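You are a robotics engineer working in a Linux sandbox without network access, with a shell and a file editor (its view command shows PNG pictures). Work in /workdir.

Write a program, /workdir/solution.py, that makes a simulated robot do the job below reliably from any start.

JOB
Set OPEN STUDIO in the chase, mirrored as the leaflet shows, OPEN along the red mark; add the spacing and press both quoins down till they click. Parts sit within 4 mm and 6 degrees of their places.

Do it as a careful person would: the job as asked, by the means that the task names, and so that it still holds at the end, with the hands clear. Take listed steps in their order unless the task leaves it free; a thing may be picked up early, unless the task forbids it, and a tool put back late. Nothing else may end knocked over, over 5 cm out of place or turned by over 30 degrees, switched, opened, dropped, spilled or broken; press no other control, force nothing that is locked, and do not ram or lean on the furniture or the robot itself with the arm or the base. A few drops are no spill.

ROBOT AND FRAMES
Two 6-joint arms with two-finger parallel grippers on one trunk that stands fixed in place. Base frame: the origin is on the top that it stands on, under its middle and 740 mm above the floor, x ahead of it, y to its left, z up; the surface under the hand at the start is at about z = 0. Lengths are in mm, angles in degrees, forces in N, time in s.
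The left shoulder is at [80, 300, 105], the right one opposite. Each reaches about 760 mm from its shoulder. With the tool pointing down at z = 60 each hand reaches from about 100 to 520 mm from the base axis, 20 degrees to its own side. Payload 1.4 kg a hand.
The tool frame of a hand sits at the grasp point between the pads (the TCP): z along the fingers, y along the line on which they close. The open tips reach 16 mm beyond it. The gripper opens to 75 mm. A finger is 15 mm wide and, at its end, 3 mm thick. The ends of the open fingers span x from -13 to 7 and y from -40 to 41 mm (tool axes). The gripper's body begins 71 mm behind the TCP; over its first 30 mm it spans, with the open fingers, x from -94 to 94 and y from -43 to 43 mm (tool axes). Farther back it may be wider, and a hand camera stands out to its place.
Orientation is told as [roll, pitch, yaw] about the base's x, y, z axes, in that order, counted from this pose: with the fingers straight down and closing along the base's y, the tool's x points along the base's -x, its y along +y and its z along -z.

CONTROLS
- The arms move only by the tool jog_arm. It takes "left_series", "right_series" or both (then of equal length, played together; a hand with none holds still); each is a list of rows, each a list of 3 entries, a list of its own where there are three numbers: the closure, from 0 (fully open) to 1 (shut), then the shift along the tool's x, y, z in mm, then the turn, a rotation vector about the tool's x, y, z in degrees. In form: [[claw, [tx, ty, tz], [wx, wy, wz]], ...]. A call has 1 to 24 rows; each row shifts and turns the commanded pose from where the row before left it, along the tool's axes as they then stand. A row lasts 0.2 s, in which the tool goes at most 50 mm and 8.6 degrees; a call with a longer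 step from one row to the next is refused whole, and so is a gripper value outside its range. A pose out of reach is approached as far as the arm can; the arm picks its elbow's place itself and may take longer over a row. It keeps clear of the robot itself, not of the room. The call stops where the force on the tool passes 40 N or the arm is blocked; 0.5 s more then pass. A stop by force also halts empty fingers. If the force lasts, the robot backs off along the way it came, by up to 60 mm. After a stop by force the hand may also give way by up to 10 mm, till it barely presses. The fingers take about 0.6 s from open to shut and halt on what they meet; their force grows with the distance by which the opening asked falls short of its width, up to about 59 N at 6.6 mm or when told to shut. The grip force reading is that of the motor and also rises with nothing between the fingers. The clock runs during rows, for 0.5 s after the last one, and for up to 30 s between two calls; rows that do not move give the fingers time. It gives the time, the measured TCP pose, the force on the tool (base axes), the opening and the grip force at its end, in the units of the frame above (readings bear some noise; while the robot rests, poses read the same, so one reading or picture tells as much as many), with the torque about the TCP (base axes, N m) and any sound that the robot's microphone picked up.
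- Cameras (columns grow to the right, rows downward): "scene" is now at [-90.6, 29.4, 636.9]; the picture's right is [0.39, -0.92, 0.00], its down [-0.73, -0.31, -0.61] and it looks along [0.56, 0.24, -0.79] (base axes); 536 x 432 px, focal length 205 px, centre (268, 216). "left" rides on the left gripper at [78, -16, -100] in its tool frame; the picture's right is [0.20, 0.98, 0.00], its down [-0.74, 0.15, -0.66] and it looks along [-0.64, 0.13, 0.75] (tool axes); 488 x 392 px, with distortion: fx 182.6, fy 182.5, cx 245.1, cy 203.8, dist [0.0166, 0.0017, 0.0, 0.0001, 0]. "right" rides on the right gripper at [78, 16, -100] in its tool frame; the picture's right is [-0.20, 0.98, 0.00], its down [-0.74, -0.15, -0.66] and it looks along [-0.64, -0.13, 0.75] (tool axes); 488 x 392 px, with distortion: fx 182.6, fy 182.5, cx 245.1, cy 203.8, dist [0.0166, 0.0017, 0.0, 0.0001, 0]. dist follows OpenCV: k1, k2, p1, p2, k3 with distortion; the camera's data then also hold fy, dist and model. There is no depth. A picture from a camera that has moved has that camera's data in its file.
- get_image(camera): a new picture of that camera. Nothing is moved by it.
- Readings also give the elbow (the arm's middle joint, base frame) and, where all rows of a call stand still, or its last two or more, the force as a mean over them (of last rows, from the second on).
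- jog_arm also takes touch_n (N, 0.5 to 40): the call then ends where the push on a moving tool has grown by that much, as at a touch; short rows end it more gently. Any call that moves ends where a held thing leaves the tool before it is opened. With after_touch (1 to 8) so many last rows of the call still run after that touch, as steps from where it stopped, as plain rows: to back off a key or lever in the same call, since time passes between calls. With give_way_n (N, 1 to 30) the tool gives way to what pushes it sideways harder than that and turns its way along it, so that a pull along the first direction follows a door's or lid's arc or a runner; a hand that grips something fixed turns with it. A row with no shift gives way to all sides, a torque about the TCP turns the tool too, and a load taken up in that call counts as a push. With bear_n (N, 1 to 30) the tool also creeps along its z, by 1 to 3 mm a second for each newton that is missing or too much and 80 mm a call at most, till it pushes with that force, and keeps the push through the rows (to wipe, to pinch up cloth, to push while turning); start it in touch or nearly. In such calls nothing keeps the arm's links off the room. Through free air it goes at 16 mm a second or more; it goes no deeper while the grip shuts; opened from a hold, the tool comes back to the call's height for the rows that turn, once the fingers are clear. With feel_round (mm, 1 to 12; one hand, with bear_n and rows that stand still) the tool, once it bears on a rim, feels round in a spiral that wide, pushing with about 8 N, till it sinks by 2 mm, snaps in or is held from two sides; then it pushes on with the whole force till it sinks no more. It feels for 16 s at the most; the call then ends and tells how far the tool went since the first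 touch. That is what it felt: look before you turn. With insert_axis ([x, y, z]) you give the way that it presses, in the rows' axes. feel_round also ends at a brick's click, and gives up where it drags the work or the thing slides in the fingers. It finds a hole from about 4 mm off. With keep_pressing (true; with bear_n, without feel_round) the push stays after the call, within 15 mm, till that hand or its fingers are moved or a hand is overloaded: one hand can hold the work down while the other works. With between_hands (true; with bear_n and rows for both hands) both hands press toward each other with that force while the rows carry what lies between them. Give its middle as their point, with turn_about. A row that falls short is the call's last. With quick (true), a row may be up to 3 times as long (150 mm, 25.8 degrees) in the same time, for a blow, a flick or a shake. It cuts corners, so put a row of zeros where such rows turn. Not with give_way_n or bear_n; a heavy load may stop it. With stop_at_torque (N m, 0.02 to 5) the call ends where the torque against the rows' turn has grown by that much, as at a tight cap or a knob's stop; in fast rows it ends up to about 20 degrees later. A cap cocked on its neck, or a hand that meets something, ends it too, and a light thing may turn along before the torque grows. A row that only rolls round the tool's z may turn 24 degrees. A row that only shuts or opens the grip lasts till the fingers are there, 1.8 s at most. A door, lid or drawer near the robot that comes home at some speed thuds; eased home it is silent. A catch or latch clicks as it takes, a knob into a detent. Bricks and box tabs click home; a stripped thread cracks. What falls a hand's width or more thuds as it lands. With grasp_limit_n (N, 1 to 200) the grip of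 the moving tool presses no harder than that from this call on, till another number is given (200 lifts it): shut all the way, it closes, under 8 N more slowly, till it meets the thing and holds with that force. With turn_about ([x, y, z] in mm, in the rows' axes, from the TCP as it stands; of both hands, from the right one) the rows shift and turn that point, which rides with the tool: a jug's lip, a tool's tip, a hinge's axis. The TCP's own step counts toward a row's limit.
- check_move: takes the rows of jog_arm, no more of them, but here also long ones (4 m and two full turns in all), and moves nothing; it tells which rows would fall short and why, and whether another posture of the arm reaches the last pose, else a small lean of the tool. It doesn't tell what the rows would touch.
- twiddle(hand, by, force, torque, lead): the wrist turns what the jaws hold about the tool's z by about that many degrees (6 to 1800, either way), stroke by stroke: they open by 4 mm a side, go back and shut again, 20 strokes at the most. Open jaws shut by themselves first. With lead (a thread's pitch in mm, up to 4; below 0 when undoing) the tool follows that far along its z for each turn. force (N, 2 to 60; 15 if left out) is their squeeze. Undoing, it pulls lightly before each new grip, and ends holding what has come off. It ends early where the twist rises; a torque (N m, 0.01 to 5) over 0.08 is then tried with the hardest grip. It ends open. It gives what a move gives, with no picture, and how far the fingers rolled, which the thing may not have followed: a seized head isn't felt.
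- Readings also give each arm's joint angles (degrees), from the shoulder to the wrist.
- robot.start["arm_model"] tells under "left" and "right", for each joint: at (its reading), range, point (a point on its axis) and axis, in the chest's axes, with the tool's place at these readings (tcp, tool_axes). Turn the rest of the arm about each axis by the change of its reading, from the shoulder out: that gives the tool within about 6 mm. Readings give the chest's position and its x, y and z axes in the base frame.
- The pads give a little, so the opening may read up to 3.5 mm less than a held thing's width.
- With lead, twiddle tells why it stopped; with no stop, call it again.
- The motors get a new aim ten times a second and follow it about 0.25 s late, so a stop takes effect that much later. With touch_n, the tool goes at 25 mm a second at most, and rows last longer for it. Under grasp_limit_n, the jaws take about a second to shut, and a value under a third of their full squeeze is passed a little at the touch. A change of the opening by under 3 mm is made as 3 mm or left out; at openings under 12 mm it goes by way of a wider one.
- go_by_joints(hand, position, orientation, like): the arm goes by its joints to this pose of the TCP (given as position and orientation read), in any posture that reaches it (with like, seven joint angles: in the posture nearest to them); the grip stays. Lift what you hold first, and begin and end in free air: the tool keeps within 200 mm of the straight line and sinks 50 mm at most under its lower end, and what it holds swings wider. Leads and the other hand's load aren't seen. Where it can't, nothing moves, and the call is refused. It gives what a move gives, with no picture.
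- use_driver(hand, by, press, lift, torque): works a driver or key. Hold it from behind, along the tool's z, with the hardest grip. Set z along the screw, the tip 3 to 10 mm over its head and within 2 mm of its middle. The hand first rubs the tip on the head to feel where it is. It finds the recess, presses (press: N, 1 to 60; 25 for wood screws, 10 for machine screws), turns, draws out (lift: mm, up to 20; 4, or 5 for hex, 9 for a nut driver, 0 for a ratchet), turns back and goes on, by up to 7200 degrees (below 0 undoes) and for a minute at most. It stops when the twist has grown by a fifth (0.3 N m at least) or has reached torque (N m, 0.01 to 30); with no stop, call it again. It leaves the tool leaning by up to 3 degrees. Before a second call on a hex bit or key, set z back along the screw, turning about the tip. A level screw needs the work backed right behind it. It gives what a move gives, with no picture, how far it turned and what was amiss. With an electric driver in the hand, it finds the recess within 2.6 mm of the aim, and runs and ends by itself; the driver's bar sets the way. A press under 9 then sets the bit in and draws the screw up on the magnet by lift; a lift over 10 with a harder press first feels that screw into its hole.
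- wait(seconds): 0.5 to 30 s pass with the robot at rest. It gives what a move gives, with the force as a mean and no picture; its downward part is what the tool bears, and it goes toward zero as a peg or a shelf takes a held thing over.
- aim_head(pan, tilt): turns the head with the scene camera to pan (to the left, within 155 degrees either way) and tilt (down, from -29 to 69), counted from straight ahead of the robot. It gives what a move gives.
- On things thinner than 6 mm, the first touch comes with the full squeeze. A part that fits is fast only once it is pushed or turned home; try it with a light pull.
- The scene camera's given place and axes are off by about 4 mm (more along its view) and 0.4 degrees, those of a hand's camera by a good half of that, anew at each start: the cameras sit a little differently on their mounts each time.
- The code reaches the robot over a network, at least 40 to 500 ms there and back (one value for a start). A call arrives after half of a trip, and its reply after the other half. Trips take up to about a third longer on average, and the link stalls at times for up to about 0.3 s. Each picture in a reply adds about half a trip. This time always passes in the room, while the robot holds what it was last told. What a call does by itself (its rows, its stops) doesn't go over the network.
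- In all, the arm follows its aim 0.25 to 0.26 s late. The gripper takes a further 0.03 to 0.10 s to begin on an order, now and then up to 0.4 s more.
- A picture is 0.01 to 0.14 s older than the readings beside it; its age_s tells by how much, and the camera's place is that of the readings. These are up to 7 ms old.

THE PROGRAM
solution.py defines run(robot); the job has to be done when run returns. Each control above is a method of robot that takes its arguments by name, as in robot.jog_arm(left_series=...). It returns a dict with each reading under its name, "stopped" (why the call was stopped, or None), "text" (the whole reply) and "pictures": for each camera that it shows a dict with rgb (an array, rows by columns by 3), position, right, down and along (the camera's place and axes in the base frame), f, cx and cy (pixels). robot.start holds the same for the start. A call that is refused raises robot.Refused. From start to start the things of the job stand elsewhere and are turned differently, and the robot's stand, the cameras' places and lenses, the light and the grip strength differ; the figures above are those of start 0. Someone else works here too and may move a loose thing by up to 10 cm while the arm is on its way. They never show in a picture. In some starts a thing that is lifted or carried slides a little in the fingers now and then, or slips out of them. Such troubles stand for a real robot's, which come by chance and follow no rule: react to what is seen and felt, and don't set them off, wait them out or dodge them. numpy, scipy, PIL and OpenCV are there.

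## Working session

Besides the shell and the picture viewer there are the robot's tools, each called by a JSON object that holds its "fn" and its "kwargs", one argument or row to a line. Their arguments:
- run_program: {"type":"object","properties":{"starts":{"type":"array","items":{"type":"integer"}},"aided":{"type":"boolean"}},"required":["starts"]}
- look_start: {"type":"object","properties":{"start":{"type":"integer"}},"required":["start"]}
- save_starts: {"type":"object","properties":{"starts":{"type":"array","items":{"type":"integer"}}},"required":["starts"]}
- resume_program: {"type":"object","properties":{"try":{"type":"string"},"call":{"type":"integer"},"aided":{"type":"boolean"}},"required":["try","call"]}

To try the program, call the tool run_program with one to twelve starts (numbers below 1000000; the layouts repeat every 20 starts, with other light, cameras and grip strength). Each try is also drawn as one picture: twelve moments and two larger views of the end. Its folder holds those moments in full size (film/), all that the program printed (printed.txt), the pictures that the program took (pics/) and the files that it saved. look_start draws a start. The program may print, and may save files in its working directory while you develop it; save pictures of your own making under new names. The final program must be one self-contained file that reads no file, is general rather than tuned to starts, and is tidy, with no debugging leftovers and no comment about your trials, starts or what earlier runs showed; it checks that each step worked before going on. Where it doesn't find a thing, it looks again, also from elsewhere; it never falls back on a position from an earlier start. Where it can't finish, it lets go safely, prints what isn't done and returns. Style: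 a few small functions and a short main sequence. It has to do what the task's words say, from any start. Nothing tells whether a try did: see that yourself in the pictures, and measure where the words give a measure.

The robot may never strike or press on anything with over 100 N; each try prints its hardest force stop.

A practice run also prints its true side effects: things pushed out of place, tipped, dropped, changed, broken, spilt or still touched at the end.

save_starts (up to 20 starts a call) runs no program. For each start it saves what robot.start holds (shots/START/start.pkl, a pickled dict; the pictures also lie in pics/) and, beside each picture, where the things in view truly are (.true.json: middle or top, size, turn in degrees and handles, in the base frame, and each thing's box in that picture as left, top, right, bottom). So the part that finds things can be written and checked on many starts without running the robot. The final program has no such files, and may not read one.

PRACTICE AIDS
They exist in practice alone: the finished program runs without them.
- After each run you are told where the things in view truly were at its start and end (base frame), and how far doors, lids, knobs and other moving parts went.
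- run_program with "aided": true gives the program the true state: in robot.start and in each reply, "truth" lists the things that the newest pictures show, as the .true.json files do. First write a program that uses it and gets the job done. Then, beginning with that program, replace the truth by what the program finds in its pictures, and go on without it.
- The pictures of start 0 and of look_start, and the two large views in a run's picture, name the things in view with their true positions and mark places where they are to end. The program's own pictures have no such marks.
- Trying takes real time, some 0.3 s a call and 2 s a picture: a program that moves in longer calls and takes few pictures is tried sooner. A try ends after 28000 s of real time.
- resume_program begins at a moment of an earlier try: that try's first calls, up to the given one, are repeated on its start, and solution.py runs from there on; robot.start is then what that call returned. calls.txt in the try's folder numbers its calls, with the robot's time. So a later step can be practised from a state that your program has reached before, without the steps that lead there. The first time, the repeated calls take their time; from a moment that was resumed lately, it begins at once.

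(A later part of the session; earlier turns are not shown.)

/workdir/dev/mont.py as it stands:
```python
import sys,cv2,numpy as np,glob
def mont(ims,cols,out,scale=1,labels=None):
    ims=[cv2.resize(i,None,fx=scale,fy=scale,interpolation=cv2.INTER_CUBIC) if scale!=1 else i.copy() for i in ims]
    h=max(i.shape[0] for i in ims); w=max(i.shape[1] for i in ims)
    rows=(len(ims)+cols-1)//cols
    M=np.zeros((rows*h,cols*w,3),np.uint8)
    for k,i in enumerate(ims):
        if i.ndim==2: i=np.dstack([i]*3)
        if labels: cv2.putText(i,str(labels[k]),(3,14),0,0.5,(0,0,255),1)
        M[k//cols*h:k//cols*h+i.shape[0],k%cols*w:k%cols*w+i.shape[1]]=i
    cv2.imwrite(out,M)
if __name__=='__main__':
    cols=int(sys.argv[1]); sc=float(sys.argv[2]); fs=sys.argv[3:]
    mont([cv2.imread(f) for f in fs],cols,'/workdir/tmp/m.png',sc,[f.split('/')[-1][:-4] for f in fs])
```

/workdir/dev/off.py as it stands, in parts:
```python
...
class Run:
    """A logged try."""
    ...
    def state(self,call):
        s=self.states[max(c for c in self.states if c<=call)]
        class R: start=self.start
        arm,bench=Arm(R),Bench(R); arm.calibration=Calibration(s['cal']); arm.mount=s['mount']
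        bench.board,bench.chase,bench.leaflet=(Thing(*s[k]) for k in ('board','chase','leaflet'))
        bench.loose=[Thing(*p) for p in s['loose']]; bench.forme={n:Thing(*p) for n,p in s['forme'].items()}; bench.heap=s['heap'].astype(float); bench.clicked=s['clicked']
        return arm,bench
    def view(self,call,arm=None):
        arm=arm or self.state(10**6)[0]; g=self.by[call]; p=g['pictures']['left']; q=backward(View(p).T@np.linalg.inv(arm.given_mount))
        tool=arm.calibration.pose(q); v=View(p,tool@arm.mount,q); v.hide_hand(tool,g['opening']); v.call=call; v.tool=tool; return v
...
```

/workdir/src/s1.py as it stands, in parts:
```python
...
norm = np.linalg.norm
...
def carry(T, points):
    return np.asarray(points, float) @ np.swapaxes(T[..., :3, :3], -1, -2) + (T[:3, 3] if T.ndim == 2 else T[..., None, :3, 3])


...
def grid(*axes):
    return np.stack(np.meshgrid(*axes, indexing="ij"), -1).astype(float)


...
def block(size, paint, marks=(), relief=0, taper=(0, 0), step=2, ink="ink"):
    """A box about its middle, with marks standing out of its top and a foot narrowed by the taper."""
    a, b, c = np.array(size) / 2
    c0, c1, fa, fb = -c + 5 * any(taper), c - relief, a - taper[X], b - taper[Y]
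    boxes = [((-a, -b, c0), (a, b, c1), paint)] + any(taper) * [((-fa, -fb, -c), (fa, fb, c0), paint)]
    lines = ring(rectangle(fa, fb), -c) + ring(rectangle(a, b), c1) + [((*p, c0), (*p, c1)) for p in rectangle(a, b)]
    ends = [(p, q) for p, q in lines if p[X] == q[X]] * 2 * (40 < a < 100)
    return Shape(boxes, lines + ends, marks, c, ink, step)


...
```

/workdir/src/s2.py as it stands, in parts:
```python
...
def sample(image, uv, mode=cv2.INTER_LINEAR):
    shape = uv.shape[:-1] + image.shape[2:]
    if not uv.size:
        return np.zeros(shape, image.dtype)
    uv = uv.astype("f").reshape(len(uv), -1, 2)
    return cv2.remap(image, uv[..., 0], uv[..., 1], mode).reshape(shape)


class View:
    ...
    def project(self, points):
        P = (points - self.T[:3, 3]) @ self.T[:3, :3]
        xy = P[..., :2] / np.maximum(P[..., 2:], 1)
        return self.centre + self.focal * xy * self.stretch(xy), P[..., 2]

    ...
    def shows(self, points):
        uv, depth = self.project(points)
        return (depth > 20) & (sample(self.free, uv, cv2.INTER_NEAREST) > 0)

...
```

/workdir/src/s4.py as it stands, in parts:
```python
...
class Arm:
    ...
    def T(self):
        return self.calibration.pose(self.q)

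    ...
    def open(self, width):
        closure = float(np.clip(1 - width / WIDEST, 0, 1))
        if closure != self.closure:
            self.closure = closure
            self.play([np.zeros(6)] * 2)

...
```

```bash
cd /workdir; sed -i 's/\* 2 \* (40 < a < 100)/* 2 * bool(40 < a < 100)/' src/s1.py; cat src/s4.py src/s5.py src/s6.py src/s7.py
```

```text
# ---------------------------------------------------------------- moving the arm

def line(A, B, n=25):
    d = untwist(between(A, B))
    return np.array([A @ twist(d * s) for s in np.linspace(0, 1, n)])


def lifted(T, height):
    return shift(z=height) @ T


class Arm:
    """The left arm. Its poses are true ones; the calibration turns them into what the motors read."""

    def __init__(self, robot):
        self.robot, self.calibration, self.closure, self.pad_give = robot, Calibration(), 0, 1
        self.mount = self.given_mount = between(read_pose(robot.start), View(robot.start["pictures"]["left"]).T)
        self.note(robot.start)

    def note(self, reply):
        self.reply, self.q, self.opening = reply, backward(read_pose(reply)), reply["left_gripper_width"]

    @property
    def T(self):
        return self.calibration.pose(self.q)

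    def play(self, steps, **options):
        rows = [[self.closure, step[:3].tolist(), step[3:].tolist()] for step in steps]
        for i in range(0, len(rows), 24):
            self.note(self.robot.jog_arm(left_series=rows[i:i + 24], **options))
            if self.reply["stopped"] or any("reach" in key for key in self.reply):
                raise Trouble("the arm stopped short: %s" % (self.reply["stopped"] or "out of reach"))

    def follow(self, path, pace):
        """Moves through closely spaced motor angles, by about pace mm a row, slowly enough for the joints' give to keep up."""
        aims, give = forward(path), backward(self.calibration.pose(path)) - path
        steps = np.array([untwist(between(a, b)) for a, b in zip(aims, aims[1:])])
        rows = np.max([norm(steps[:, :3], axis=1) / pace, norm(steps[:, 3:], axis=1) / min(7, pace / 2),
                       np.abs(np.diff(give, axis=0)).max(1) / .6], 0)
        clock = np.r_[0, np.cumsum(rows + 1e-6)]
        ease = [.3, .6] if clock[-1] > 3 else []
        ticks = np.cumsum([0, *ease, *[1] * int(clock[-1] + 1), *ease[::-1]])
        aims = forward(np.array([np.interp(ticks / ticks[-1] * clock[-1], clock, angles) for angles in path.T]).T)
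        self.play([untwist(between(a, b)) for a, b in zip(aims, aims[1:])] + [np.zeros(6)] * (1 + bool(ease)))

    def move(self, T, pace=15, within=np.inf):
        """Goes straight to a pose, and corrects till it is within so many mm of it."""
        for _ in range(8):
            self.follow(self.calibration.joints(line(self.T, T)), pace)
            miss = untwist(between(self.T, T))
            if norm(miss[:3]) < within and norm(miss[3:]) < within:
                break

    def stroke(self, *poses):
        """Goes through poses without correcting, so that it presses gently where they lie beyond what it meets."""
        for A, B in zip((self.T, *poses), poses):
            self.follow(self.calibration.joints(line(A, B)), 5)

    def open(self, width):
        closure = float(np.clip(1 - width / WIDEST, 0, 1))
        if closure != self.closure:
            self.closure = closure
            self.play([np.zeros(6)] * 2)

    def look(self):
        picture = self.robot.get_image(camera="left")["pictures"]["left"]
        self.q = backward(View(picture).T @ np.linalg.inv(self.given_mount))
        view = View(picture, self.T @ self.mount, self.q)
        view.hide_hand(self.T, self.opening)
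        return view


def polar(azimuth, radius, z, roll=0, lean=0):
    """A pose of the tool about the arm's base, leaning outward."""
    return shift(*SHOULDER[:2]) @ spin(Z, azimuth) @ shift(radius, 0, z) @ spin(Y, 180 - lean) @ spin(Z, roll)


# ---------------------------------------------------------------- keeping clear of things

BODY = np.r_[box_points((-92, -45, -52), (7, 45, -51), 12)[::2], box_points((-90, -45, -250), (0, 45, -100), 50),
             box_points((72, -30, -122), (97, -2, -99), 15)]
HOVER = 30


def hand_points(inner, outer):
    """Points of the hand, with the room that its fingers take between two openings."""
    levels = np.array([16, 13, 10, 6, 2, -3, -9, -16, -24, -33, -43])
    backs, thicks = (np.interp(-levels, -FINGER[:, 0], FINGER[:, i]) for i in (1, 2))
    return np.r_[BODY, [(x, side * y, z) for z, back, thick in zip(levels, backs, thicks) for side in (-1, 1)
                        for x in np.linspace(back, 6.5, 4) for y in (inner / 2, outer / 2 + thick)]]


def hover(T):
    """The pose from which the tool comes in to T."""
    return lifted(T, HOVER) @ shift(z=-HOVER)


def strain(arm, *poses):
    """A cost for poses near the limits of the arm; infinite out of reach."""
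    slack = np.min([arm.calibration.slack(T) for T in poses], 0)
    return np.where(slack > 1.5, np.maximum(16 - slack, 0) ** 2 / 100, np.inf)


def travel(arm, bench, T, load=np.zeros((0, 3))):
    """Goes to a pose over everything; load holds the points of a part in the hand."""
    a, b, points = arm.q, arm.calibration.joints(T), np.r_[hand_points(0, arm.opening), load]
    postures = [(15, 85, 78, 0), (25, 62, 72, 0), (-2, 95, 82, 0), (5, 70, 80, 0)]
    over = [[np.r_[max(q[0], least), posture, q[5]] for q in (a, b)] for least in (-180, -55) for posture in postures]
    best = -np.inf, None, None
    for stops in [[]] + [[(a + b) / 2 - (0, rise, 0, 0, 0, 0)] for rise in (4, 8)] + [[(c + d) / 2] for c, d in over] + over:
        stops = [a, *stops, b]
        path = np.concatenate([np.linspace(c, d, 30) for c, d in zip(stops, stops[1:])])
        poses = arm.calibration.pose(path)
        room, tip = bench.room(poses, points), poses[:, :3, 3]
        wanted = np.min([room[i] - 2 + .1 * norm(tip - tip[i], axis=1) for i in (0, -1)], 0)
        best = max(best, ((room - np.minimum(wanted, FAR - 3)).min(), room.min() - min(room[0], room[-1], 5), path), key=lambda route: route[0])
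        if best[0] >= 0:
            break
    if best[1] < -2:
        raise NoWay("no clear way")
    arm.follow(best[2], 30 if len(load) else 40)


def look_at(arm, bench, target, distance, side=(0, 0, 0)):
    """Takes a picture of a point from above or from a side; gives a list of it, empty where the hand can't get there."""
    yaw, pitch, roll = grid(range(0, 360, 15), range(-45, 31, 15), range(-30, 31, 15)).reshape(-1, 3).T
    poses = shift(*target) @ spin(Z, yaw) @ spin(Y, 180 + pitch) @ spin(X, roll) @ shift(*-carry(arm.mount, distance * np.array([0, -.36, .93])))
    sight, wish = ((poses @ arm.mount)[:, :3, 3] - target) / distance, np.add(side, (0, 0, 1))
    cost = strain(arm, poses) + 8 * (1 - sight @ wish / norm(wish)) + (pitch ** 2 + roll ** 2) / 2500
    cost += np.abs(arm.calibration.joints(poses) - arm.q).max(1) / 200
    cost[bench.room(poses, hand_points(0, WIDEST)) < FAR - 5] = np.inf
    with suppress(NoWay):
        if cost.min() < 10:
            travel(arm, bench, poses[cost.argmin()])
            arm.open(WIDEST)
            return [arm.look()]
    return []


# ---------------------------------------------------------------- taking stock

def recalibrate(arm, bench, views):
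    """Calibrates the arm on the board, the chase and the letters that stand flat; views[0] is the scene camera's."""
    letters = [part for part in bench.loose if sure(part) and part.flat]
    for thing, sigma in [(bench.board, (20, 20, .05, .02, .02, 3)), (bench.chase, (20, 20, 1.5, 2, 2, 5))] + [(part, (5, 5, .1, .2, .2, 3)) for part in letters]:
        thing.rest, thing.sigma = thing.T, sigma
    for scales in (3, 2, 2, 1.5, 1, 1), (1.5, 1, 1):
        arm.calibration = calibrate(arm.calibration, arm.mount, views, [bench.chase, bench.board, *letters], bench.scene(), scales)


def find_feet(arm, bench):
    """Finds the furniture, calibrates the arm on it and takes stock for the first time."""
    arm.follow(np.linspace(arm.q, arm.calibration.joints(polar(95, 260, 140)), 40), 40)
    overview = View(arm.robot.get_image(camera="scene")["pictures"]["scene"])
    overview.given = overview.T
    board = bench.board = find_board(overview)
    chase = bench.chase = find_chase(overview, board, board.place, 300)
    bench.leaflet, bench.heap = find_leaflet(overview, board), find_heaps(overview)
    x, y, _ = chase.place - SHOULDER
    views = []
    for turn, out, z, roll in [(25, 0, 130, -70), (10, -40, 150, 0), (0, 40, 115, 0), (-10, -30, 125, 20), (-25, 0, 130, 70)]:
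        travel(arm, bench, polar(np.degrees(np.arctan2(y, x)) + turn, np.clip(np.hypot(x, y), 250, 320) + out, z, roll))
        views.append(arm.look())
    arm.mount = finger_mount(views, arm.mount, arm.opening)
    for view in views:
        tool = arm.calibration.pose(view.q)
        view.T = tool @ arm.mount
        swing_onto(view, [chase, board], bench.scene(), tool)
        align(view, [chase, board], bench.scene(), (10, 10, 10, 3, 3, 3), (6, 5, 4, 4, 3, 3, 2, 2, 2))
    for more in (False, True):
        views += survey(arm, bench, 0) if more else []
        recalibrate(arm, bench, [overview] + views)
        bench.leaflet, bench.heap = find_leaflet(overview, board), find_heaps(overview)
    fit(bench.leaflet, [overview] + views, [board, TABLE], (20, 20, 3, 3, .1, 4), scales=(12, 12, 8, 8, 6, 4, 3, 2, 2))
    take_stock(arm, bench, views)
    recalibrate(arm, bench, [overview] + views)


def survey(arm, bench, attempt):
    """Pictures of the board and the table around it; each attempt takes them from elsewhere."""
    views, (du, dv) = [], [(0, 0), (80, -50), (-60, 20)][attempt % 3]
    for row, v in enumerate((90, -60, -210)):
        for u in (-330, -165, 0, 165, 330)[::1 - 2 * (row % 2)]:
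            target = carry(bench.board.T, (u + du, v + dv, 10))
            if norm(target - SHOULDER) > 170 and norm(target) > 130:
                views += look_at(arm, bench, target, 220)
    return views


def study(arm, bench, part, views):
    """Adds close views of a part from both sides, and decides anew what it is and how it rests."""
    length = part.T[:3, X if part.kind in BARS else Y]
    side = .8 * (np.cross(length, (0, 0, 1)) if abs(length[Z]) < .7 else part.T[:3, Z])
    for sign in (1, -1):
        views += look_at(arm, bench, part.place, 130 + part.shape.radius, sign * side)
    kinds = [kind for kind in bench.missing() if (kind in BARS) == (part.kind in BARS)]
    if not views or not kinds:
        return None
    options = [identify(kinds, part.place, views, bench)]
    for model in part, options[0]:
        fresh = [option for option in lookalikes(model, kinds) if model is part or not overlap(model, part)]
        options += [refit(option, best_views(model, views), bench) for option in fresh]
    part = likeliest(options, views, bench)
    return part if part.score > .55 and not any(overlap(part, other) for other in bench.scene()[:-3]) else None


def still_there(part, views, bench):
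    """Whether the views show a part at or near its known place, which they then correct."""
    before = part.T
    score = fit(part, best_views(part, views), bench.scene(), (4, 4, .2, .3, .3, 4), bench.chase.T)
    if score < .45 or part.expected < 30 or norm(part.place - before[:3, 3]) > 10:
        part.T = before
    return part.T is not before


def sight_chase(bench, views, *held):
    """Corrects the chase's place, and with it the forme's; it is taken to have rocked only if that is plain."""
    for rock in (1, .03):
        chase = bench.chase.at(bench.chase.T)
        fit(chase, best_views(chase, views), [*held, *bench.scene()[:-3], bench.board], (4, 4, 2 * rock, rock, rock, 3))
        if norm(untwist(between(bench.chase.T, chase.T))[3:5]) > 2.5 and chase.score > .55:
            break
    if chase.score < .4:
        raise Trouble("the chase is not where it was")
    bench.move_chase(chase.T)


def take_stock(arm, bench, views):
    """Forgets the parts that the views no longer show, and finds those that are missing."""
    for view in views:
        view.hide(bench.leaflet)
    try:
        sight_chase(bench, views)
    except Trouble:
        bench.move_chase(find_chase(best_views(bench.chase, views)[0], bench.board, bench.chase.place, 130).T)
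        sight_chase(bench, views)
    bench.loose = [part for part in bench.loose if still_there(part, views, bench)]
    bench.forme = {number: part for number, part in bench.forme.items() if still_there(part, views, bench)}
    for part in find_parts(views, bench) if bench.missing() else []:
        if any((kind in BARS) == (part.kind in BARS) for kind in bench.missing()):
            part = part if sure(part) and part.kind in bench.missing() else study(arm, bench, part, views)
            bench.loose += [part] * bool(part)


# ---------------------------------------------------------------- choosing how to hold a part

PAD, SPARE, REGRASP = shift(-1.5, 0, 11), 12, 4
FINGER_FACE = np.array([(x, 0, z) for z in range(-9, 16, 2) for x in np.arange(5.5, np.interp(-z, -FINGER[:, 0], FINGER[:, 1]), -2)])


def grasps(kind):
    """The poses of the tool in a part's frame that hold it, the widths they close on, and how poorly each holds."""
    shape, found = SHAPES[kind], []
    lo, hi, _ = shape.boxes[0]
    turns = (spin(Y, np.arange(0, 360, 10))[:, None] @ spin(Z, np.array([0, 180])) @ np.linalg.inv(PAD)).reshape(-1, 4, 4)
    for axis in np.flatnonzero(shape.half < 25):
        frame, others = np.eye(4)[:, [(axis + 2) % 3, axis, (axis + 1) % 3, 3]], np.arange(3) != axis
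        spots = grid(*[[0] if i == axis else [-35, -15, 0, 15, 35] if hi[i] > 25 else np.linspace(lo[i] + 4, hi[i] - 4, 3) for i in range(3)])
        G = (shift(*spots.reshape(-1, 3).T)[:, None] @ frame @ turns).reshape(-1, 4, 4)
        face = carry(G, FINGER_FACE)[..., others]
        touching = ((face > lo[others]) & (face < hi[others])).all(-1)
        lever = norm((face * touching[..., None]).sum(1), axis=1) / touching.sum(1)
        cost = np.maximum(60 - touching.sum(1), 0) ** 2 / 900 + (lever / 25) ** 2 + 2 * (axis == Z and kind in LETTERS)
        clear = carry(np.linalg.inv(G), corners(Thing(kind, np.eye(4))))[..., Z].min(1) > -45
        found.append((G[clear], np.full(clear.sum(), 2 * shape.half[axis]), cost[clear]))
    return [np.concatenate(column) for column in zip(*found)]


def awkwardness(arm, bench, poses, widths, spare, but=None):
    """A cost for having the fingers at poses, opened by spare more than the widths; infinite where they can't be."""
    lean = np.degrees(np.arccos(np.clip(-poses[..., Z, Z], -1, 1)))
    cost = np.where(lean < 61, (lean / 35) ** 2, np.inf)
    cost[cost < np.inf] += strain(arm, poses[cost < np.inf], hover(poses[cost < np.inf]))
    for width in np.unique(widths):
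        for back in (0, 15):
            some = (cost < np.inf) & (widths == width)
            room = bench.room(poses[some] @ shift(z=-back), hand_points(width, width + spare), but)
            cost[some] += np.where(room > 1, np.maximum(5 - room, 0) ** 2 / 6, np.inf)
    return cost


def resting_poses(bench, part):
    """Poses at two free spots in which a part can be put down to be taken anew, and how shaky each is."""
    taken = bench.heap > 0
    for thing in [*bench.scene()[:-2], bench.leaflet]:
        taken |= covers(thing, 0) & (thing is not part)
    edge = beyond(bench.board, PLAN)
    free = np.minimum(CELL * cv2.distanceTransform(1 - taken.astype(np.uint8), cv2.DIST_L2, 5), np.minimum(np.abs(edge) + 10, 215 - edge))
    free = np.minimum(free, norm(PLAN, axis=2) - 100) - part.shape.radius
    poses = []
    for radius in (280, 380):
        spot = PLAN.reshape(-1, 3)[(np.minimum(free, 60) - ((REACH - radius) / 16) ** 2).argmax()]
        for face, yaw in itertools.product([np.eye(4), spin(X, 90), spin(X, -90), spin(Y, 90), spin(Y, -90)], range(0, 360, 20)):
            poses.append(set_down(part.kind, *spot[:2], spin(Z, yaw) @ face, bench.ground(spot)).T)
    poses = np.array(poses)
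    return poses, np.abs(poses[:, Z, :3]) @ part.shape.half / 25


class Plan:
    """How to take a part, and where to put it down on the way, so as to bring it to one of its goals."""

    def __init__(self, arm, bench, part, goals):
        G, widths, poor = grasps(part.kind)
        slants = grid(*[[0, -10, 10, -20, 20]] * 2).reshape(-1, 2)
        approaches = G @ (PAD @ spin(X, slants[:, 0]) @ spin(Z, slants[:, 1]) @ np.linalg.inv(PAD))[:, None]
        take = awkwardness(arm, bench, part.T @ approaches, widths, SPARE, part) + poor
        take += ((norm(slants, axis=1) * part.shape.radius / 220) ** 2)[:, None]
        self.stops, self.after = np.r_[goals, [part.T]], np.r_[np.zeros(len(goals)), 50]
        onward = direct = awkwardness(arm, bench, goals[:, None] @ G, widths, 3, part).min(0)
        # Only the fingers tell for certain on which of its long faces a blank rests.
        self.gauging = part.kind == "blank" and not part.gauged and take[:, widths < 25].min() < 12
        if self.gauging:
            onward = np.where(widths < 25, 0, np.inf)
        elif (take + direct).min() > REGRASP + 1 + (poor + direct).min():
            rests, shaky = resting_poses(bench, part)
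            handling = awkwardness(arm, bench, rests[:, None] @ G, widths, SPARE, part)
            for _ in range(3):
                after = REGRASP + shaky + (handling + poor + onward).min(1)
                onward = np.minimum(direct, (handling + after[:, None]).min(0))
            self.stops, self.after = np.r_[self.stops, rests], np.r_[self.after, after]
        self.cost = (take + onward).min()
        slant, best = np.unravel_index((take + onward).argmin(), take.shape)
        self.part, self.grasp, self.approach, self.width = part, G[best], approaches[slant, best], widths[best]
        self.spare = SPARE + norm(slants[slant]) / 2

    def next_stop(self, arm, bench, grasp):
        """The number of the best stop for the part as it really is held."""
        cost = awkwardness(arm, bench, self.stops @ grasp, self.width, 3) + self.after
        if cost.min() == np.inf:
            raise Trouble("the %s can't be put down as it is held" % self.part.kind)
        return cost.argmin()
```

```bash
cd /workdir; cat src/s8.py; cat dev/spy.py dev/off.py dev/ed.py dev/mk.sh; cat tmp/d2.py
```

```text
# ---------------------------------------------------------------- handling parts

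def grip(arm, bench, plan):
    """Shuts the fingers on a loose part as planned; gives the tool's pose in the part's frame."""
    part = plan.part
    arm.open(plan.width + plan.spare)
    travel(arm, bench, hover(part.T @ plan.approach))
    there = still_there(part, [arm.look()], bench)
    bench.loose.remove(part)
    if not there:
        raise Trouble("the %s is not where it was" % part.kind)
    T = part.T @ plan.approach
    arm.move(T @ shift(z=-25), within=1.2)
    arm.move(T, 8, within=1.5)
    miss = untwist(between(T, arm.T))
    arm.open(0)
    return plan.grasp @ twist(miss * (1, 0, 1, 0, 1, 0))


def gauge(arm, plan):
    """The gripped part as its width shows it to rest: the same one, or one like it on another face."""
    part, width = plan.part, arm.opening + arm.pad_give
    excess = lambda p: width - 2 * np.abs((part.T @ plan.grasp)[:3, Y] @ p.T[:3, :3]) @ p.shape.half
    if part.kind not in LETTERS:
        part = min([part, *lookalikes(part, [part.kind])], key=lambda p: abs(excess(p)) + .1 * (p is not part) - .01 * p.T[Z, Z])
    if not -3 < excess(part) < 1.5:
        raise Trouble("the fingers missed the %s" % part.kind)
    if plan.width == 42:
        arm.pad_give = np.clip(arm.pad_give - excess(part) / 2, 0, 3)
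    part.gauged |= plan.width < 25
    return part


def carry_over(arm, bench, part, T, grasp):
    travel(arm, bench, hover(T @ grasp), carry(np.linalg.inv(grasp), box_points(-part.shape.half, part.shape.half, 12)))


def sight_held(arm, bench, part, grasp, view):
    """The held part as a view shows it; it is taken to have slid along the fingers only if that is plain."""
    for slide in (1, .1):
        held = part.at(arm.T @ np.linalg.inv(grasp))
        fit(held, [view], bench.scene(), (3, .3, 3 * slide, .4, 8 * slide, .4), arm.T)
        slid = untwist(between(grasp, between(held.T, arm.T)))
        if norm(slid[:3]) > 4 or abs(slid[4]) > 8:
            break
    return held


def bring(arm, bench, plan, grasp):
    """Lifts the gripped part and carries it over its next stop; gives the stop's number and the grasp as seen there."""
    stop = None
    arm.move(lifted(arm.T, HOVER))
    try:
        for _ in range(3):
            if stop == (stop := plan.next_stop(arm, bench, grasp)):
                return stop, grasp
            carry_over(arm, bench, plan.part, plan.stops[stop], grasp)
            view = arm.look()
            held = sight_held(arm, bench, plan.part, grasp, view)
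            grasp = between(held.T, arm.T)
            if plan.after[stop] == 0:
                sight_chase(bench, [view], held)
        raise Trouble("the %s keeps sliding" % plan.part.kind)
    except Trouble:
        if arm.opening > plan.width - 5:
            carry_over(arm, bench, plan.part, plan.part.T, grasp)
            put_down(arm, plan.part.T @ grasp, plan.width)
        raise


def put_down(arm, T, width, slide=None):
    """Lowers a held part till the tool is at T and lets go; it may first slide it sideways against something."""
    arm.move(lifted(T, 28), within=1.2)
    arm.move(lifted(T, 4), 10, within=1)
    if slide is None:
        arm.stroke(lifted(T, -1.5))
    else:
        T, way = shift(*slide) @ T, slide / norm(slide)
        arm.stroke(shift(*way * OVERSHOOT) @ lifted(T, 4), shift(*way) @ lifted(T, -1.5))
    let_go(arm, width)


def let_go(arm, width):
    arm.open(width + 4)
    T = arm.T
    arm.move(T @ shift(z=-25), 8)
    arm.move(hover(T))


def fingertip(arm, bench, frames):
    """The best pose of the shut fingers with their tips at one of the frames, closing along its y axis."""
    turns = spin(Y, np.arange(150, 211, 15))[:, None] @ spin(Z, np.array([0, 180])) @ shift(z=-TIP)
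    poses = frames[:, None, None] @ turns
    cost = awkwardness(arm, bench, poses, 0, 0)
    if cost.min() == np.inf:
        raise Trouble("no room for the fingertips")
    return poses[np.unravel_index(cost.argmin(), cost.shape)]


def back_off(arm):
    """Lets go and draws the hand away from whatever it was at."""
    with suppress(Trouble):
        arm.open(arm.opening + 8 * (arm.opening > 5))
    with suppress(Trouble):
        arm.move(arm.T @ shift(z=-25), 8)
    with suppress(Trouble):
        arm.follow(np.linspace(arm.q, arm.q - (0, 8, 0, 0, 0, 0)), 15)


# ---------------------------------------------------------------- setting the forme

SIDE_GAP, END_GAP, QUOIN_DROP, OVERSHOOT = 5, 8, 9.5, 5


def home(number):
    """A part's pose in the chase when the job is done."""
    kind, u, v = FORME[number]
    return shift(u, v, FLOOR + SHAPES[kind].half[Z]) @ spin(Z, 90 * (kind == "short quoin"))


def symmetries(kind):
    turns = [np.eye(4)] + [spin(Z, 180)] * (kind not in LETTERS or kind in "OINS")
    return np.array(turns + [turn @ spin(X, 180) for turn in turns if SHAPES[kind].mask is None])


def offset(bench, number):
    """How far a set part is from its home, along and about the chase's axes."""
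    pose = between(bench.chase.T, bench.forme[number].T)
    turns = pose @ symmetries(FORME[number][0]) @ np.linalg.inv(home(number))
    return np.r_[pose[:3, 3] - home(number)[:3, 3], untwist(max(turns, key=lambda T: T.trace()))[3:]]


def landing(bench, number):
    """The poses in the chase to which a part is lowered: clear of the others, or for a quoin just inside its gap."""
    if FORME[number][0] in QUOINS:
        return shift(z=QUOIN_DROP) @ home(number) @ symmetries(FORME[number][0])
    behind = [offset(bench, n)[X] for n in bench.forme if n == number - 1 and FORME[n][2] == FORME[number][2]]
    return shift(min([0] + behind) - SIDE_GAP, -END_GAP) @ home(number) @ symmetries(FORME[number][0])


def set_part(arm, bench, number):
    """Brings a part into the chase, turning it or fetching it nearer on the way if need be."""
    kind = FORME[number][0]
    for _ in range(10):
        plans = [Plan(arm, bench, part, bench.chase.T @ landing(bench, number)) for part in bench.loose if part.kind == kind]
        plan = min(plans, key=lambda plan: plan.cost, default=None)
        if not plan or plan.cost == np.inf:
            raise Trouble("the %s %s" % (kind, "can't be taken" if plan else "is missing"))
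        grasp = grip(arm, bench, plan)
        part = gauge(arm, plan)
        if plan.gauging or part is not plan.part:
            let_go(arm, arm.opening + 4)
            bench.loose.append(part)
            continue
        stop, grasp = bring(arm, bench, plan, grasp)
        if plan.after[stop] == 0:
            return put_in(arm, bench, number, landing(bench, number)[stop], grasp, plan.width)
        put_down(arm, plan.stops[stop] @ grasp, plan.width)
        moved = part.at(plan.stops[stop])
        if kind in LETTERS and part.T[Z, Z] < .7 < moved.T[Z, Z]:
            moved = study(arm, bench, moved, [])
        bench.loose += [moved] * bool(moved)
    raise Trouble("the %s did not come right" % kind)


def put_in(arm, bench, number, pose, grasp, width):
    """Lowers the held part into the chase, slides it against its neighbour and checks that it stays there."""
    kind, u, _ = FORME[number]
    rest = (0, 0, -QUOIN_DROP) if kind in QUOINS else (u - pose[X, 3], 0, 0)
    put_down(arm, bench.chase.T @ pose @ grasp, width, None if kind in QUOINS else bench.chase.T[:3, :3] @ rest)
    bench.forme[number] = Thing(kind, bench.chase.T @ shift(*rest) @ pose)
    inspect(arm, bench, [number], [arm.look()])


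def inspect(arm, bench, numbers, views=()):
    """Measures set parts in the views, and in new ones where these don't show them all."""
    for side in (0, 0, 0), bench.chase.T[:3, X] * -.5, bench.chase.T[:3, Y] * -.5, None:
        if views:
            sight_chase(bench, views)
            numbers = [number for number in numbers if not still_there(bench.forme[number], views, bench)]
        if not numbers:
            return
        if side is not None:
            views = look_at(arm, bench, np.mean([bench.forme[number].place for number in numbers], 0), 170, side)
    raise Trouble("the %s is not where it was put" % bench.forme.pop(numbers[0]).kind)


def push(arm, bench, number, axis, overshoot):
    """Pushes a set part home along an axis of the chase with the shut fingertips."""
    part, way, gap, clearance = bench.forme[number], bench.chase.T[:3, axis], -offset(bench, number)[axis], 3
    spot = local(bench.chase, part.place - way * (part.shape.half[axis] + 4 + clearance))
    T = fingertip(arm, bench, bench.chase.T @ shift(*spot[:2], FLOOR + np.array([8, 13.5])) @ spin(Z, 90 * (axis == X)))
    arm.open(0)
    travel(arm, bench, lifted(T, 25))
    arm.move(lifted(T, 18), within=1)
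    arm.stroke(T, shift(*way * (clearance + gap + overshoot)) @ T, shift(*way * gap) @ T)
    arm.move(lifted(arm.T, 25))
    part.T = shift(*way * gap) @ part.T


def close_up(arm, bench, line):
    """Pushes the parts of a line home till none stands out."""
    for overshoot in OVERSHOOT * np.array([1, 1.5, 2]):
        pushes = [(number, Y) for number in line if offset(bench, number)[Y] < -.8]
        pushes += [(line[-1], X)] * int(offset(bench, line[-1])[X] < -1.2)
        if not pushes:
            break
        for number, axis in pushes:
            push(arm, bench, number, axis, overshoot)
        inspect(arm, bench, line)


def press(arm, bench, number):
    """Presses a quoin down by its ribs till it clicks."""
    quoin = bench.forme[number]
    T = fingertip(arm, bench, quoin.T @ shift(z=np.array([quoin.shape.half[Z] + 10])) @ spin(Z, np.array([0, 90])))
    arm.open(0)
    travel(arm, bench, lifted(T, 20))
    arm.move(T, 8, within=1)
    arm.stroke(lifted(T, -8))
    print(arm.reply["text"], between(T, arm.T)[:3, 3])
    arm.play([np.zeros(6)] * 20, bear_n=30)
    print(arm.reply["text"], between(T, arm.T)[:3, 3])
    arm.move(lifted(T, 30))
    print(arm.reply["text"], between(T, arm.T)[:3, 3])
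    bench.clicked.add(number)


def work(arm, bench):
    for number, (kind, _, _) in enumerate(FORME):
        if number not in bench.forme:
            set_part(arm, bench, number)
        for line in LINES:
            if number == line[-1]:
                close_up(arm, bench, line)
        if kind in QUOINS and number not in bench.clicked:
            press(arm, bench, number)


def run(robot):
    arm, bench = Arm(robot), Bench(robot)
    find_feet(arm, bench)
    for attempt in range(4):
        try:
            if attempt:
                take_stock(arm, bench, survey(arm, bench, attempt))
            return work(arm, bench)
        except Trouble as trouble:
            print(trouble)
            back_off(arm)


# ---- dev harness
import pickle as _pk, time as _time, traceback as _tb
np.set_printoptions(precision=1, suppress=True, linewidth=220)
_log = open('log.txt', 'w'); _S = dict(t=0, n=0, truth={}, pics=[], t0=_time.time(), calls=[])
def say(*a): print('[%d c%d r%d]' % (_S['t'], _S['n'], _time.time() - _S['t0']), *a, file=_log, flush=True)
class Spy:
    def __init__(self, robot): self.robot, self.start, self.Refused, self.last = robot, robot.start, robot.Refused, robot.start
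    def jog_arm(self, **k):
        _S['n'] += 1; r = self.last = self.robot.jog_arm(**k); _S['t'] = r.get('t', 0)
        _S['calls'].append((_S['n'], k, {a: b for a, b in r.items() if a.startswith('left') or a in ('t', 'stopped', 'text')}))
        extra = [a for a in r if not a.startswith(('left_', 'right_', 'chest', 'head', 'left joints allow')) and a not in ('t', 'stopped', 'text', 'pictures', 'truth')]
        if r['stopped'] or extra: say('   !', r['stopped'], {a: r[a] for a in extra})
        return r
    def get_image(self, **k):
        _S['n'] += 1; g = self.robot.get_image(**k); g.update({a: v for a, v in self.last.items() if a not in g}); g['call'] = _S['n']
        for p in g['pictures'].values(): p['rgb'] = np.asarray(p['rgb'])
        _S['pics'].append(g); _S['truth'] = g.get('truth', []); return g
    def __getattr__(self, name):
        def call(**k):
            _S['n'] += 1; return getattr(self.robot, name)(**k)
        return call
def _yaw(T): return np.degrees(np.arctan2(T[1, 0], T[0, 0]))
def _tilt(T): return np.degrees(np.arccos(np.clip(T[2, 2], -1, 1)))
def _d(p): return 'None' if p is None else '%s %s y%.0f t%.0f s%.2f' % (p.kind, p.place, _yaw(p.T), _tilt(p.T), getattr(p, 'score', -1))
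def _wrap(name, before=None, after=None):
    f = globals()[name]
    def g(*a, **k):
        x = before(*a, **k) if before else None
        r = f(*a, **k)
        if after: after(r, x, *a, **k)
        return r
    globals()[name] = g
def _pack(arm, bench):
    th = lambda p: (p.kind, p.T)
    return dict(cal=arm.calibration.values, mount=arm.mount, given=arm.given_mount, closure=arm.closure, board=th(bench.board), chase=th(bench.chase), leaflet=th(bench.leaflet),
                loose=[th(p) for p in bench.loose], forme={n: th(p) for n, p in bench.forme.items()}, clicked=set(bench.clicked), heap=bench.heap.astype(np.float16), posts=bench.posts)
_states = {}
def _snap(arm, bench, *a, **k):
    _states[_S['n']] = _pack(arm, bench); _S['arm'], _S['bench'] = arm, bench
def _look(self, _f=Arm.look):
    v = _f(self); v.call = _S['n']; _S['pics'][-1].update(T=v.T, tool=self.T, opening=self.opening); return v
Arm.look = _look
def _move(self, T, pace=15, within=np.inf, _f=Arm.move):
    n = _S['n']; r = _f(self, T, pace, within); m = untwist(between(self.T, T))
    _S.setdefault('moves', []).append((_S['n'], _S['n'] - n, within, m, T))
    if _S['n'] - n > 4: say('   move calls', _S['n'] - n, m)
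    return r
Arm.move = _move
_wrap('find_feet', None, lambda r, x, arm, bench: say('feet', arm.calibration.values, _d(bench.chase)))
_wrap('find_parts', None, lambda r, x, *a: say('candidates', '; '.join('%s %.2f' % (p.kind, p.score) for p in r)))
_wrap('study', lambda arm, bench, part, *a: (_snap(arm, bench), _d(part))[1], lambda r, x, *a: say('  study', x, '->', _d(r)))
_wrap('take_stock', lambda arm, bench, views: (_snap(arm, bench), say('stock views', [v.call for v in views])), lambda r, x, arm, bench, views: say('stock missing', dict(bench.missing())))
_wrap('set_part', lambda arm, bench, n: (_snap(arm, bench), say('SET', n, FORME[n][0])), lambda r, x, arm, bench, n: n in bench.forme and say('  offset', offset(bench, n)[[0, 1, 5]], 's%.2f' % bench.forme[n].score))
_wrap('grip', lambda arm, bench, plan: (_snap(arm, bench), plan.part.T, say('  pick', _d(plan.part), 'cost %.1f spare %.0f lean %.0f' % (plan.cost, plan.spare, 180 - _tilt(plan.part.T @ plan.approach)), 'pad', carry(plan.grasp, PAD[:3, 3])))[1],
      lambda r, x, arm, bench, plan: say('  held %.1f/%.0f' % (arm.opening, plan.width), 'seen', untwist(between(x, plan.part.T))[[0, 1, 2]], 's%.2f' % plan.part.score))
_wrap('still_there', None, lambda r, x, part, *a: r or say('    NOT THERE', _d(part), 'exp %.0f' % part.expected))
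_wrap('bring', None, lambda r, x, arm, bench, plan, grasp: say('  stop', r[0], 'after %.1f' % plan.after[r[0]], 'slid', untwist(between(grasp, r[1]))[::2]))
_wrap('sight_chase', lambda bench, *a: bench.chase.T, lambda r, x, bench, *a: norm(untwist(between(x, bench.chase.T))) > 2 and say('    chase', untwist(between(x, bench.chase.T)), bench.chase.place, 'y%.1f t%.1f' % (_yaw(bench.chase.T), _tilt(bench.chase.T))))
_wrap('push', lambda arm, bench, n, axis, *a: say('  push', n, axis, offset(bench, n)[[0, 1, 5]]))
_wrap('close_up', lambda arm, bench, line: (_snap(arm, bench), say('CLOSE', line)), lambda r, x, arm, bench, line: say('  closed', *[offset(bench, n)[[0, 1, 5]] for n in line if n in bench.forme]))
_wrap('press', lambda arm, bench, n: (_snap(arm, bench), say('PRESS', n)))
_print = print
def print(*a, **k):
    if 'file' not in k: say('PRINT', *a)
    if len(str(a)) < 200: _print(*a, **k)
_run = run
def run(robot):
    try:
        _run(Spy(robot))
    except Exception:
        say(_tb.format_exc()); _print(_tb.format_exc()[-600:])
    finally:
        say('END'); _pk.dump(dict(start=robot.start, pics=_S['pics'], states=_states, calls=_S['calls'], moves=_S.get('moves')), open('log.pkl', 'wb'))
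import os; os.environ['OMP_NUM_THREADS']=os.environ['OPENBLAS_NUM_THREADS']='1'
import sys,glob,pickle,time
for f in sorted(glob.glob('/workdir/src/s*.py')): exec(compile(open(f).read(),f,'exec'))
sys.path.insert(0,'/workdir/dev')
from mont import mont
from multiprocessing import Pool
np.set_printoptions(precision=1,suppress=True,linewidth=190)
STARTS=[0,2,3,4,5,6,7,8,9,11]
def kind(t):
    n=t['name']
    if 'letter' in n: return n.split()[1].upper()
    for k,v in dict(blank='blank',reglet='reglet',blue='blue bar',long='long quoin',short='short quoin',chase='chase').items():
        if k in n: return v
def load(s):
    L=pickle.load(open(f'/workdir/runs/007_start{s}/log.pkl','rb')); T={}
    for g in L:
        for t in g['truth']:
            if kind(t): T[(t['name'],round(t['centre'][0]/20),round(t['centre'][1]/20))]=t
    return L,list(T.values())
def draw(v,things,scene=None,z=2,col=(0,255,0)):
    im=cv2.resize(v.rgb[:,:,::-1].clip(0,255).astype(np.uint8),None,fx=z,fy=z,interpolation=cv2.INTER_CUBIC)
    for t in things:
        o=Outline(v,t,things if scene is None else scene)
        for p in v.project(carry(t.T,o.edges[:,:3]))[0]: cv2.circle(im,tuple((((p+.5)*z-.5)*16).round().astype(int).tolist()),6,col,-1,cv2.LINE_AA,4)
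    return im
def yaw(T): return np.degrees(np.arctan2(T[1,0],T[0,0]))
def tilt(T): return np.degrees(np.arccos(np.clip(T[2,2],-1,1)))
NEW=[0,2,3,5,6,8,9,10,14,19]
class Replay:
    """Gives the logged pictures in turn; moves arrive exactly."""
    def __init__(self,s,run='013'):
        self.L=pickle.load(open(f'/workdir/runs/{run}_start{s}/log.pkl','rb')); self.start=self.L[0]; self.i=0; self.T=read_pose(self.start); T={}
        for g in self.L:
            for t in g.get('truth',[]):
                if kind(t): T[(t['name'],round(t['centre'][0]/20),round(t['centre'][1]/20))]=t
        self.truth=list(T.values())
    def jog_arm(self,left_series,**k):
        from scipy.spatial.transform import Rotation as Rot
        for c,t,w in left_series: self.T=self.T@twist(np.r_[t,w])
        return dict(left_position=self.T[:3,3],left_orientation=Rot.from_matrix((self.T@DOWN)[:3,:3]).as_euler('xyz',degrees=True),left_gripper_width=75*(1-c),stopped=None)
    def get_image(self,camera):
        self.i+=1; g=self.L[self.i]; self.T=read_pose(g); return g
class Run:
    """A logged try."""
    def __init__(self,name):
        d=glob.glob('/workdir/runs/%s*/log.pkl'%name)[0]; self.__dict__.update(pickle.load(open(d,'rb'))); self.by={g['call']:g for g in self.pics}
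    def state(self,call):
        s=self.states[max(c for c in self.states if c<=call)]
        class R: start=self.start
        arm,bench=Arm(R),Bench(R); arm.calibration=Calibration(s['cal']); arm.mount=s['mount']
        bench.board,bench.chase,bench.leaflet=(Thing(*s[k]) for k in ('board','chase','leaflet'))
        bench.loose=[Thing(*p) for p in s['loose']]; bench.forme={n:Thing(*p) for n,p in s['forme'].items()}; bench.heap=s['heap'].astype(float); bench.clicked=s['clicked']
        return arm,bench
    def view(self,call,arm=None):
        arm=arm or self.state(10**6)[0]; g=self.by[call]; p=g['pictures']['left']; q=backward(View(p).T@np.linalg.inv(arm.given_mount))
        tool=arm.calibration.pose(q); v=View(p,tool@arm.mount,q); v.hide_hand(tool,g['opening']); v.call=call; v.tool=tool; return v
    def truth(self,call): return [t for t in self.by[call].get('truth',[]) if kind(t)]
def crop(v,place,things=(),scene=None,r=70,z=3):
    im=draw(v,list(things),scene,z); u,w=(v.project(np.asarray(place,float))[0]*z).round().astype(int); r*=z
    return np.pad(im,((2*r,2*r),(2*r,2*r),(0,0)))[max(0,w+r):,max(0,u+r):][:2*r,:2*r]
def sheet(ims,n=3,f='tmp/m.png'):
    ims=list(ims); ims+=[0*ims[0]]*(-len(ims)%n); cv2.imwrite(f,np.vstack([np.hstack(ims[i:i+n]) for i in range(0,len(ims),n)]))
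def sub(f,a,b):
    f='/workdir/src/'+f+'.py' if '/' not in f else f
    s=open(f).read(); assert s.count(a)==1,(f,a,s.count(a)); open(f,'w').write(s.replace(a,b))
def redo(f,name,new):
    """Replaces a top-level def or class."""
    import re
    f='/workdir/src/'+f+'.py'; s=open(f).read()
    m=re.search(r'^(def|class) %s\b.*?(?=^\S|\Z)'%name,s,re.S|re.M); assert m,name
    tail=m.group(0)[len(m.group(0).rstrip('\n')):]
    open(f,'w').write(s[:m.start()]+(new.strip('\n')+tail if new else '')+s[m.end():])
#!/bin/bash
cd /workdir; cat src/s*.py "$@" > solution.py; python -m pyflakes solution.py 2>/dev/null; python -c "import solution"
exec(open('/workdir/dev/off.py').read())
def job(s):
    arm,b0,ov,views,T=pickle.load(open(f'tmp/cal{s}.pkl','rb')); t0=time.time()
    bench=Bench(Replay(s)); bench.chase=chase=b0.chase.at(b0.chase.T); bench.board=board=b0.board.at(b0.board.T)
    bench.leaflet=leaf=find_leaflet(ov,board); bench.heap=find_heaps(ov)
    fit(leaf,[ov]+views,[board,TABLE],(20,20,3,3,.1,4),scales=(12,12,8,8,6,4,3,2,2))
    for v in views: v.hide(leaf)
    P=find_parts(views,bench)
    G=shift(361,177,4.5)@spin(Z,-135)@np.linalg.inv(board.T); o=''; used=[]; good=[]
    for t in T:
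        if kind(t)=='chase': continue
        p=min(P,key=lambda p:norm(carry(G,p.place)-t['centre'])); e=carry(G,p.place)-t['centre']
        if norm(e)>20: o+=' MISS:%s%s t%d'%(kind(t),t['centre'],t['tilt']); continue
        used.append(p); tl=min(tilt(p.T),180-tilt(p.T)) if p.shape.mask is None else tilt(p.T); tt=min(t['tilt'],180-t['tilt']) if p.shape.mask is None else t['tilt']
        if kind(t)!=p.kind or norm(e)>5 or abs(tl-tt)>8: o+=' %s as %s:%d e%s t%d/%d;'%(kind(t),p.kind,p.score*100,e.round().astype(int),tilt(p.T),t['tilt'])
        else: good.append(p.score)
    o+=''.join(' FALSE:%s:%d%s'%(p.kind,p.score*100,p.place.round().astype(int)) for p in P if p not in used)
    print(s,'%.0fs'%(time.time()-t0),'good',len(good),'min %.2f'%min(good),o,flush=True)
    pickle.dump(P,open(f'tmp/parts{s}.pkl','wb'))
if __name__=='__main__':
    with Pool(2) as p: p.map(job,[int(a) for a in sys.argv[1:]] or NEW,1)
```

```bash
cd /workdir; python tmp/d2.py 2>&1 | cut -c1-420
```

```text
multiprocessing.pool.RemoteTraceback: 
"""
Traceback (most recent call last):
  File "/workdir/tmp/d2.py", line 4, in job
    bench=Bench(Replay(s)); bench.chase=chase=b0.chase.at(b0.chase.T); bench.board=board=b0.board.at(b0.board.T)
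                                              ~~~~~~~~~~~^^^^^^^^^^^^
  File "/workdir/src/s1.py", line 249, in at
    return Thing(self.kind, T, self.gauged)
                               ^^^^^^^^^^^
AttributeError: 'Thing' object has no attribute 'gauged'
"""

The above exception was the direct cause of the following exception:

Traceback (most recent call last):
  File "/workdir/tmp/d2.py", line 21, in <module>
    with Pool(2) as p: p.map(job,[int(a) for a in sys.argv[1:]] or NEW,1)
                       ~~~~~^^^^^^^^^^^^^^^^^^^^^^^^^^^^^^^^^^^^^^^^^^^^^
AttributeError: 'Thing' object has no attribute 'gauged'
```

View /workdir/start0/pics/000_scene.png

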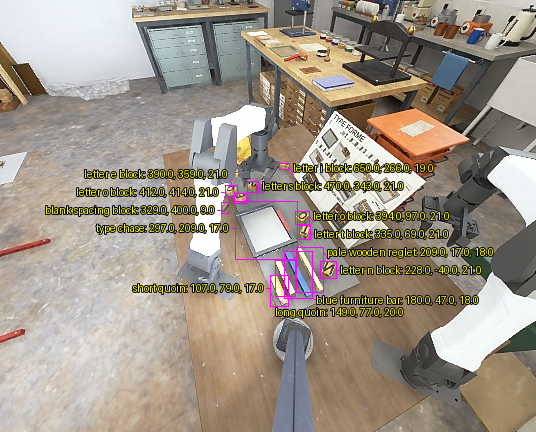

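```bash
cd /workdir; sed -i 's/b0.chase.at(b0.chase.T)/Thing("chase",b0.chase.T)/; s/b0.board.at(b0.board.T)/Thing("board",b0.board.T)/' tmp/d2.py; python tmp/d2.py 2>&1 | cut -c1-420
```

```text
2 62s good 15 min 0.59  D as N:70 e[-1  2  2] t89/90; FALSE:blank:69[701 315   9] FALSE:I:59[675 572   7] FALSE:reglet:54[615 502   9] FALSE:blank:51[ 89 108  15] FALSE:blank:50[178 193  27]
0 98s good 13 min 0.66  P as E:84 e[ 3  1 -2] t179/90; E as P:64 e[ 0  2 -1] t0/0; MISS:short quoin[107.0, 79.0, 17.0] t90 FALSE:long quoin:60[618 544  13]
3 62s good 14 min 0.59  U as E:70 e[ 2  3 -3] t179/90; FALSE:short quoin:87[101 186   8] FALSE:I:59[661 577   7] FALSE:I:59[589 526   5] FALSE:long quoin:54[612 515   8]
6 62s good 14 min 0.70  blank as blank:85 e[ 2  2 -1] t0/90; FALSE:short quoin:73[110 152  13] FALSE:I:68[669 584   6] FALSE:E:54[639 573  21] FALSE:long quoin:50[622 521   8]
5 92s good 15 min 0.68  FALSE:short quoin:61[118 161  12] FALSE:I:61[667 581   7] FALSE:long quoin:51[616 519   8]
9 49s good 15 min 0.76  FALSE:short quoin:78[115 170   8] FALSE:reglet:64[537 440   2] FALSE:reglet:54[628 537   9]
8 79s good 13 min 0.76  E as D:68 e[-2  2  2] t90/90; MISS:long quoin[149.0, 77.0, 20.0] t0 FALSE:short quoin:70[137 172   8] FALSE:reglet:65[134  62  18] FALSE:short quoin:56[642 559   8]
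10 70s good 16 min 0.67  FALSE:reglet:51[631 530   9]
14 62s good 15 min 0.75  FALSE:short quoin:76[112 144   8] FALSE:I:69[669 581   6] FALSE:I:50[690 442   7]
19 52s good 14 min 0.76  long quoin as reglet:74 e[-15 -12  -1] t99/0; FALSE:short quoin:82[161 153  17] FALSE:I:65[669 575   6] FALSE:long quoin:52[622 514   8]
```

```bash
cd /workdir; ls tmp | head -100; ls runs; ls runs/015_start7 | head -20; ls start0 start0/*
```

```text
c1.pkl
c1.py
c2.py
c3.py
c4.py
c5.py
c6.py
cal0.pkl
cal10.pkl
cal11.pkl
cal14.pkl
cal19.pkl
cal2.pkl
cal3.pkl
cal4.pkl
cal5.pkl
cal6.pkl
cal7.pkl
cal8.pkl
cal9.pkl
cams.pkl
cams2.pkl
d1.py
d2.py
fing.pkl
fing2.pkl
m.png
m2.png
p1.py
parts0.pkl
parts10.pkl
parts11.pkl
parts14.pkl
parts19.pkl
parts2.pkl
parts3.pkl
parts4.pkl
parts5.pkl
parts6.pkl
parts7.pkl
parts8.pkl
parts9.pkl
t.py
z.png
003_start2
004_start12
005_start12
006_start0
006_start2
006_start3
006_start6
007_start0
007_start11
007_start2
007_start3
007_start4
007_start5
007_start6
007_start7
007_start8
007_start9
008_start5
009_start4
010_start4
011_start4
012_start4
013_start0
013_start10
013_start13
013_start14
013_start15
013_start19
013_start2
013_start3
013_start5
013_start6
013_start8
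013_start9
014_start4
015_start4
015_start7
calls.txt
film
film.png
log.pkl
log.txt
pics
printed.txt
solution.py
start0:
pics

start0/pics:
000_left.json
000_left.png
000_right.json
000_right.png
000_scene.json
000_scene.png
```

```bash
cd /workdir; cat > tmp/leaf.py <<'E'
exec(open('/workdir/dev/off.py').read())
best=[]
for name in ('015_start7','015_start4'):
    R=Run(name); arm,b=R.state(10**6)
    acc=0;W=0
    uv=grid(np.linspace(148,-148,900),np.linspace(-210,210,1270)); P=carry(b.leaflet.T,np.stack([uv[...,1],0*uv[...,0]-1,uv[...,0]],-1).reshape(-1,3)).reshape(900,1270,3)
    bestim=np.zeros((900,1270,3));bw=np.zeros((900,1270))
    for g in R.pics:
        if 'left' not in g['pictures'] or 'opening' not in g: continue
        v=R.view(g['call'],arm); s=v.T[:3,3]-P; w=v.shows(P)*np.abs(s@b.leaflet.T[:3,1])/norm(s,axis=2)**2
        im=sample(g['pictures']['left']['rgb'].astype('f'),v.project(P)[0],cv2.INTER_CUBIC)
        m=w>bw; bestim[m]=im[m]; bw[m]=w[m]
    cv2.imwrite('tmp/m.png',bestim[:,:,::-1].clip(0,255)); break
E
python tmp/leaf.py; ls runs/00[3-6]*/pics | head -40
```

```text
runs/003_start2/pics:
000_left.json
000_left.png
000_right.json
000_right.png
000_scene.json
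000_scene.png

runs/004_start12/pics:
000_left.json
000_left.png
000_right.json
000_right.png
000_scene.json
000_scene.png
002_left.json
002_left.png
004_left.json
004_left.png
006_left.json
006_left.png
008_left.json
008_left.png
011_left.json
011_left.png
013_left.json
013_left.png
015_left.json
015_left.png
018_left.json
018_left.png
020_left.json
020_left.png
022_left.json
022_left.png
024_left.json
024_left.png
027_left.json
027_left.png
029_left.json[ WARN:0@26.197] global loadsave.cpp:1063 imwrite_ Unsupported depth image for selected encoder is fallbacked to CV_8U.
```

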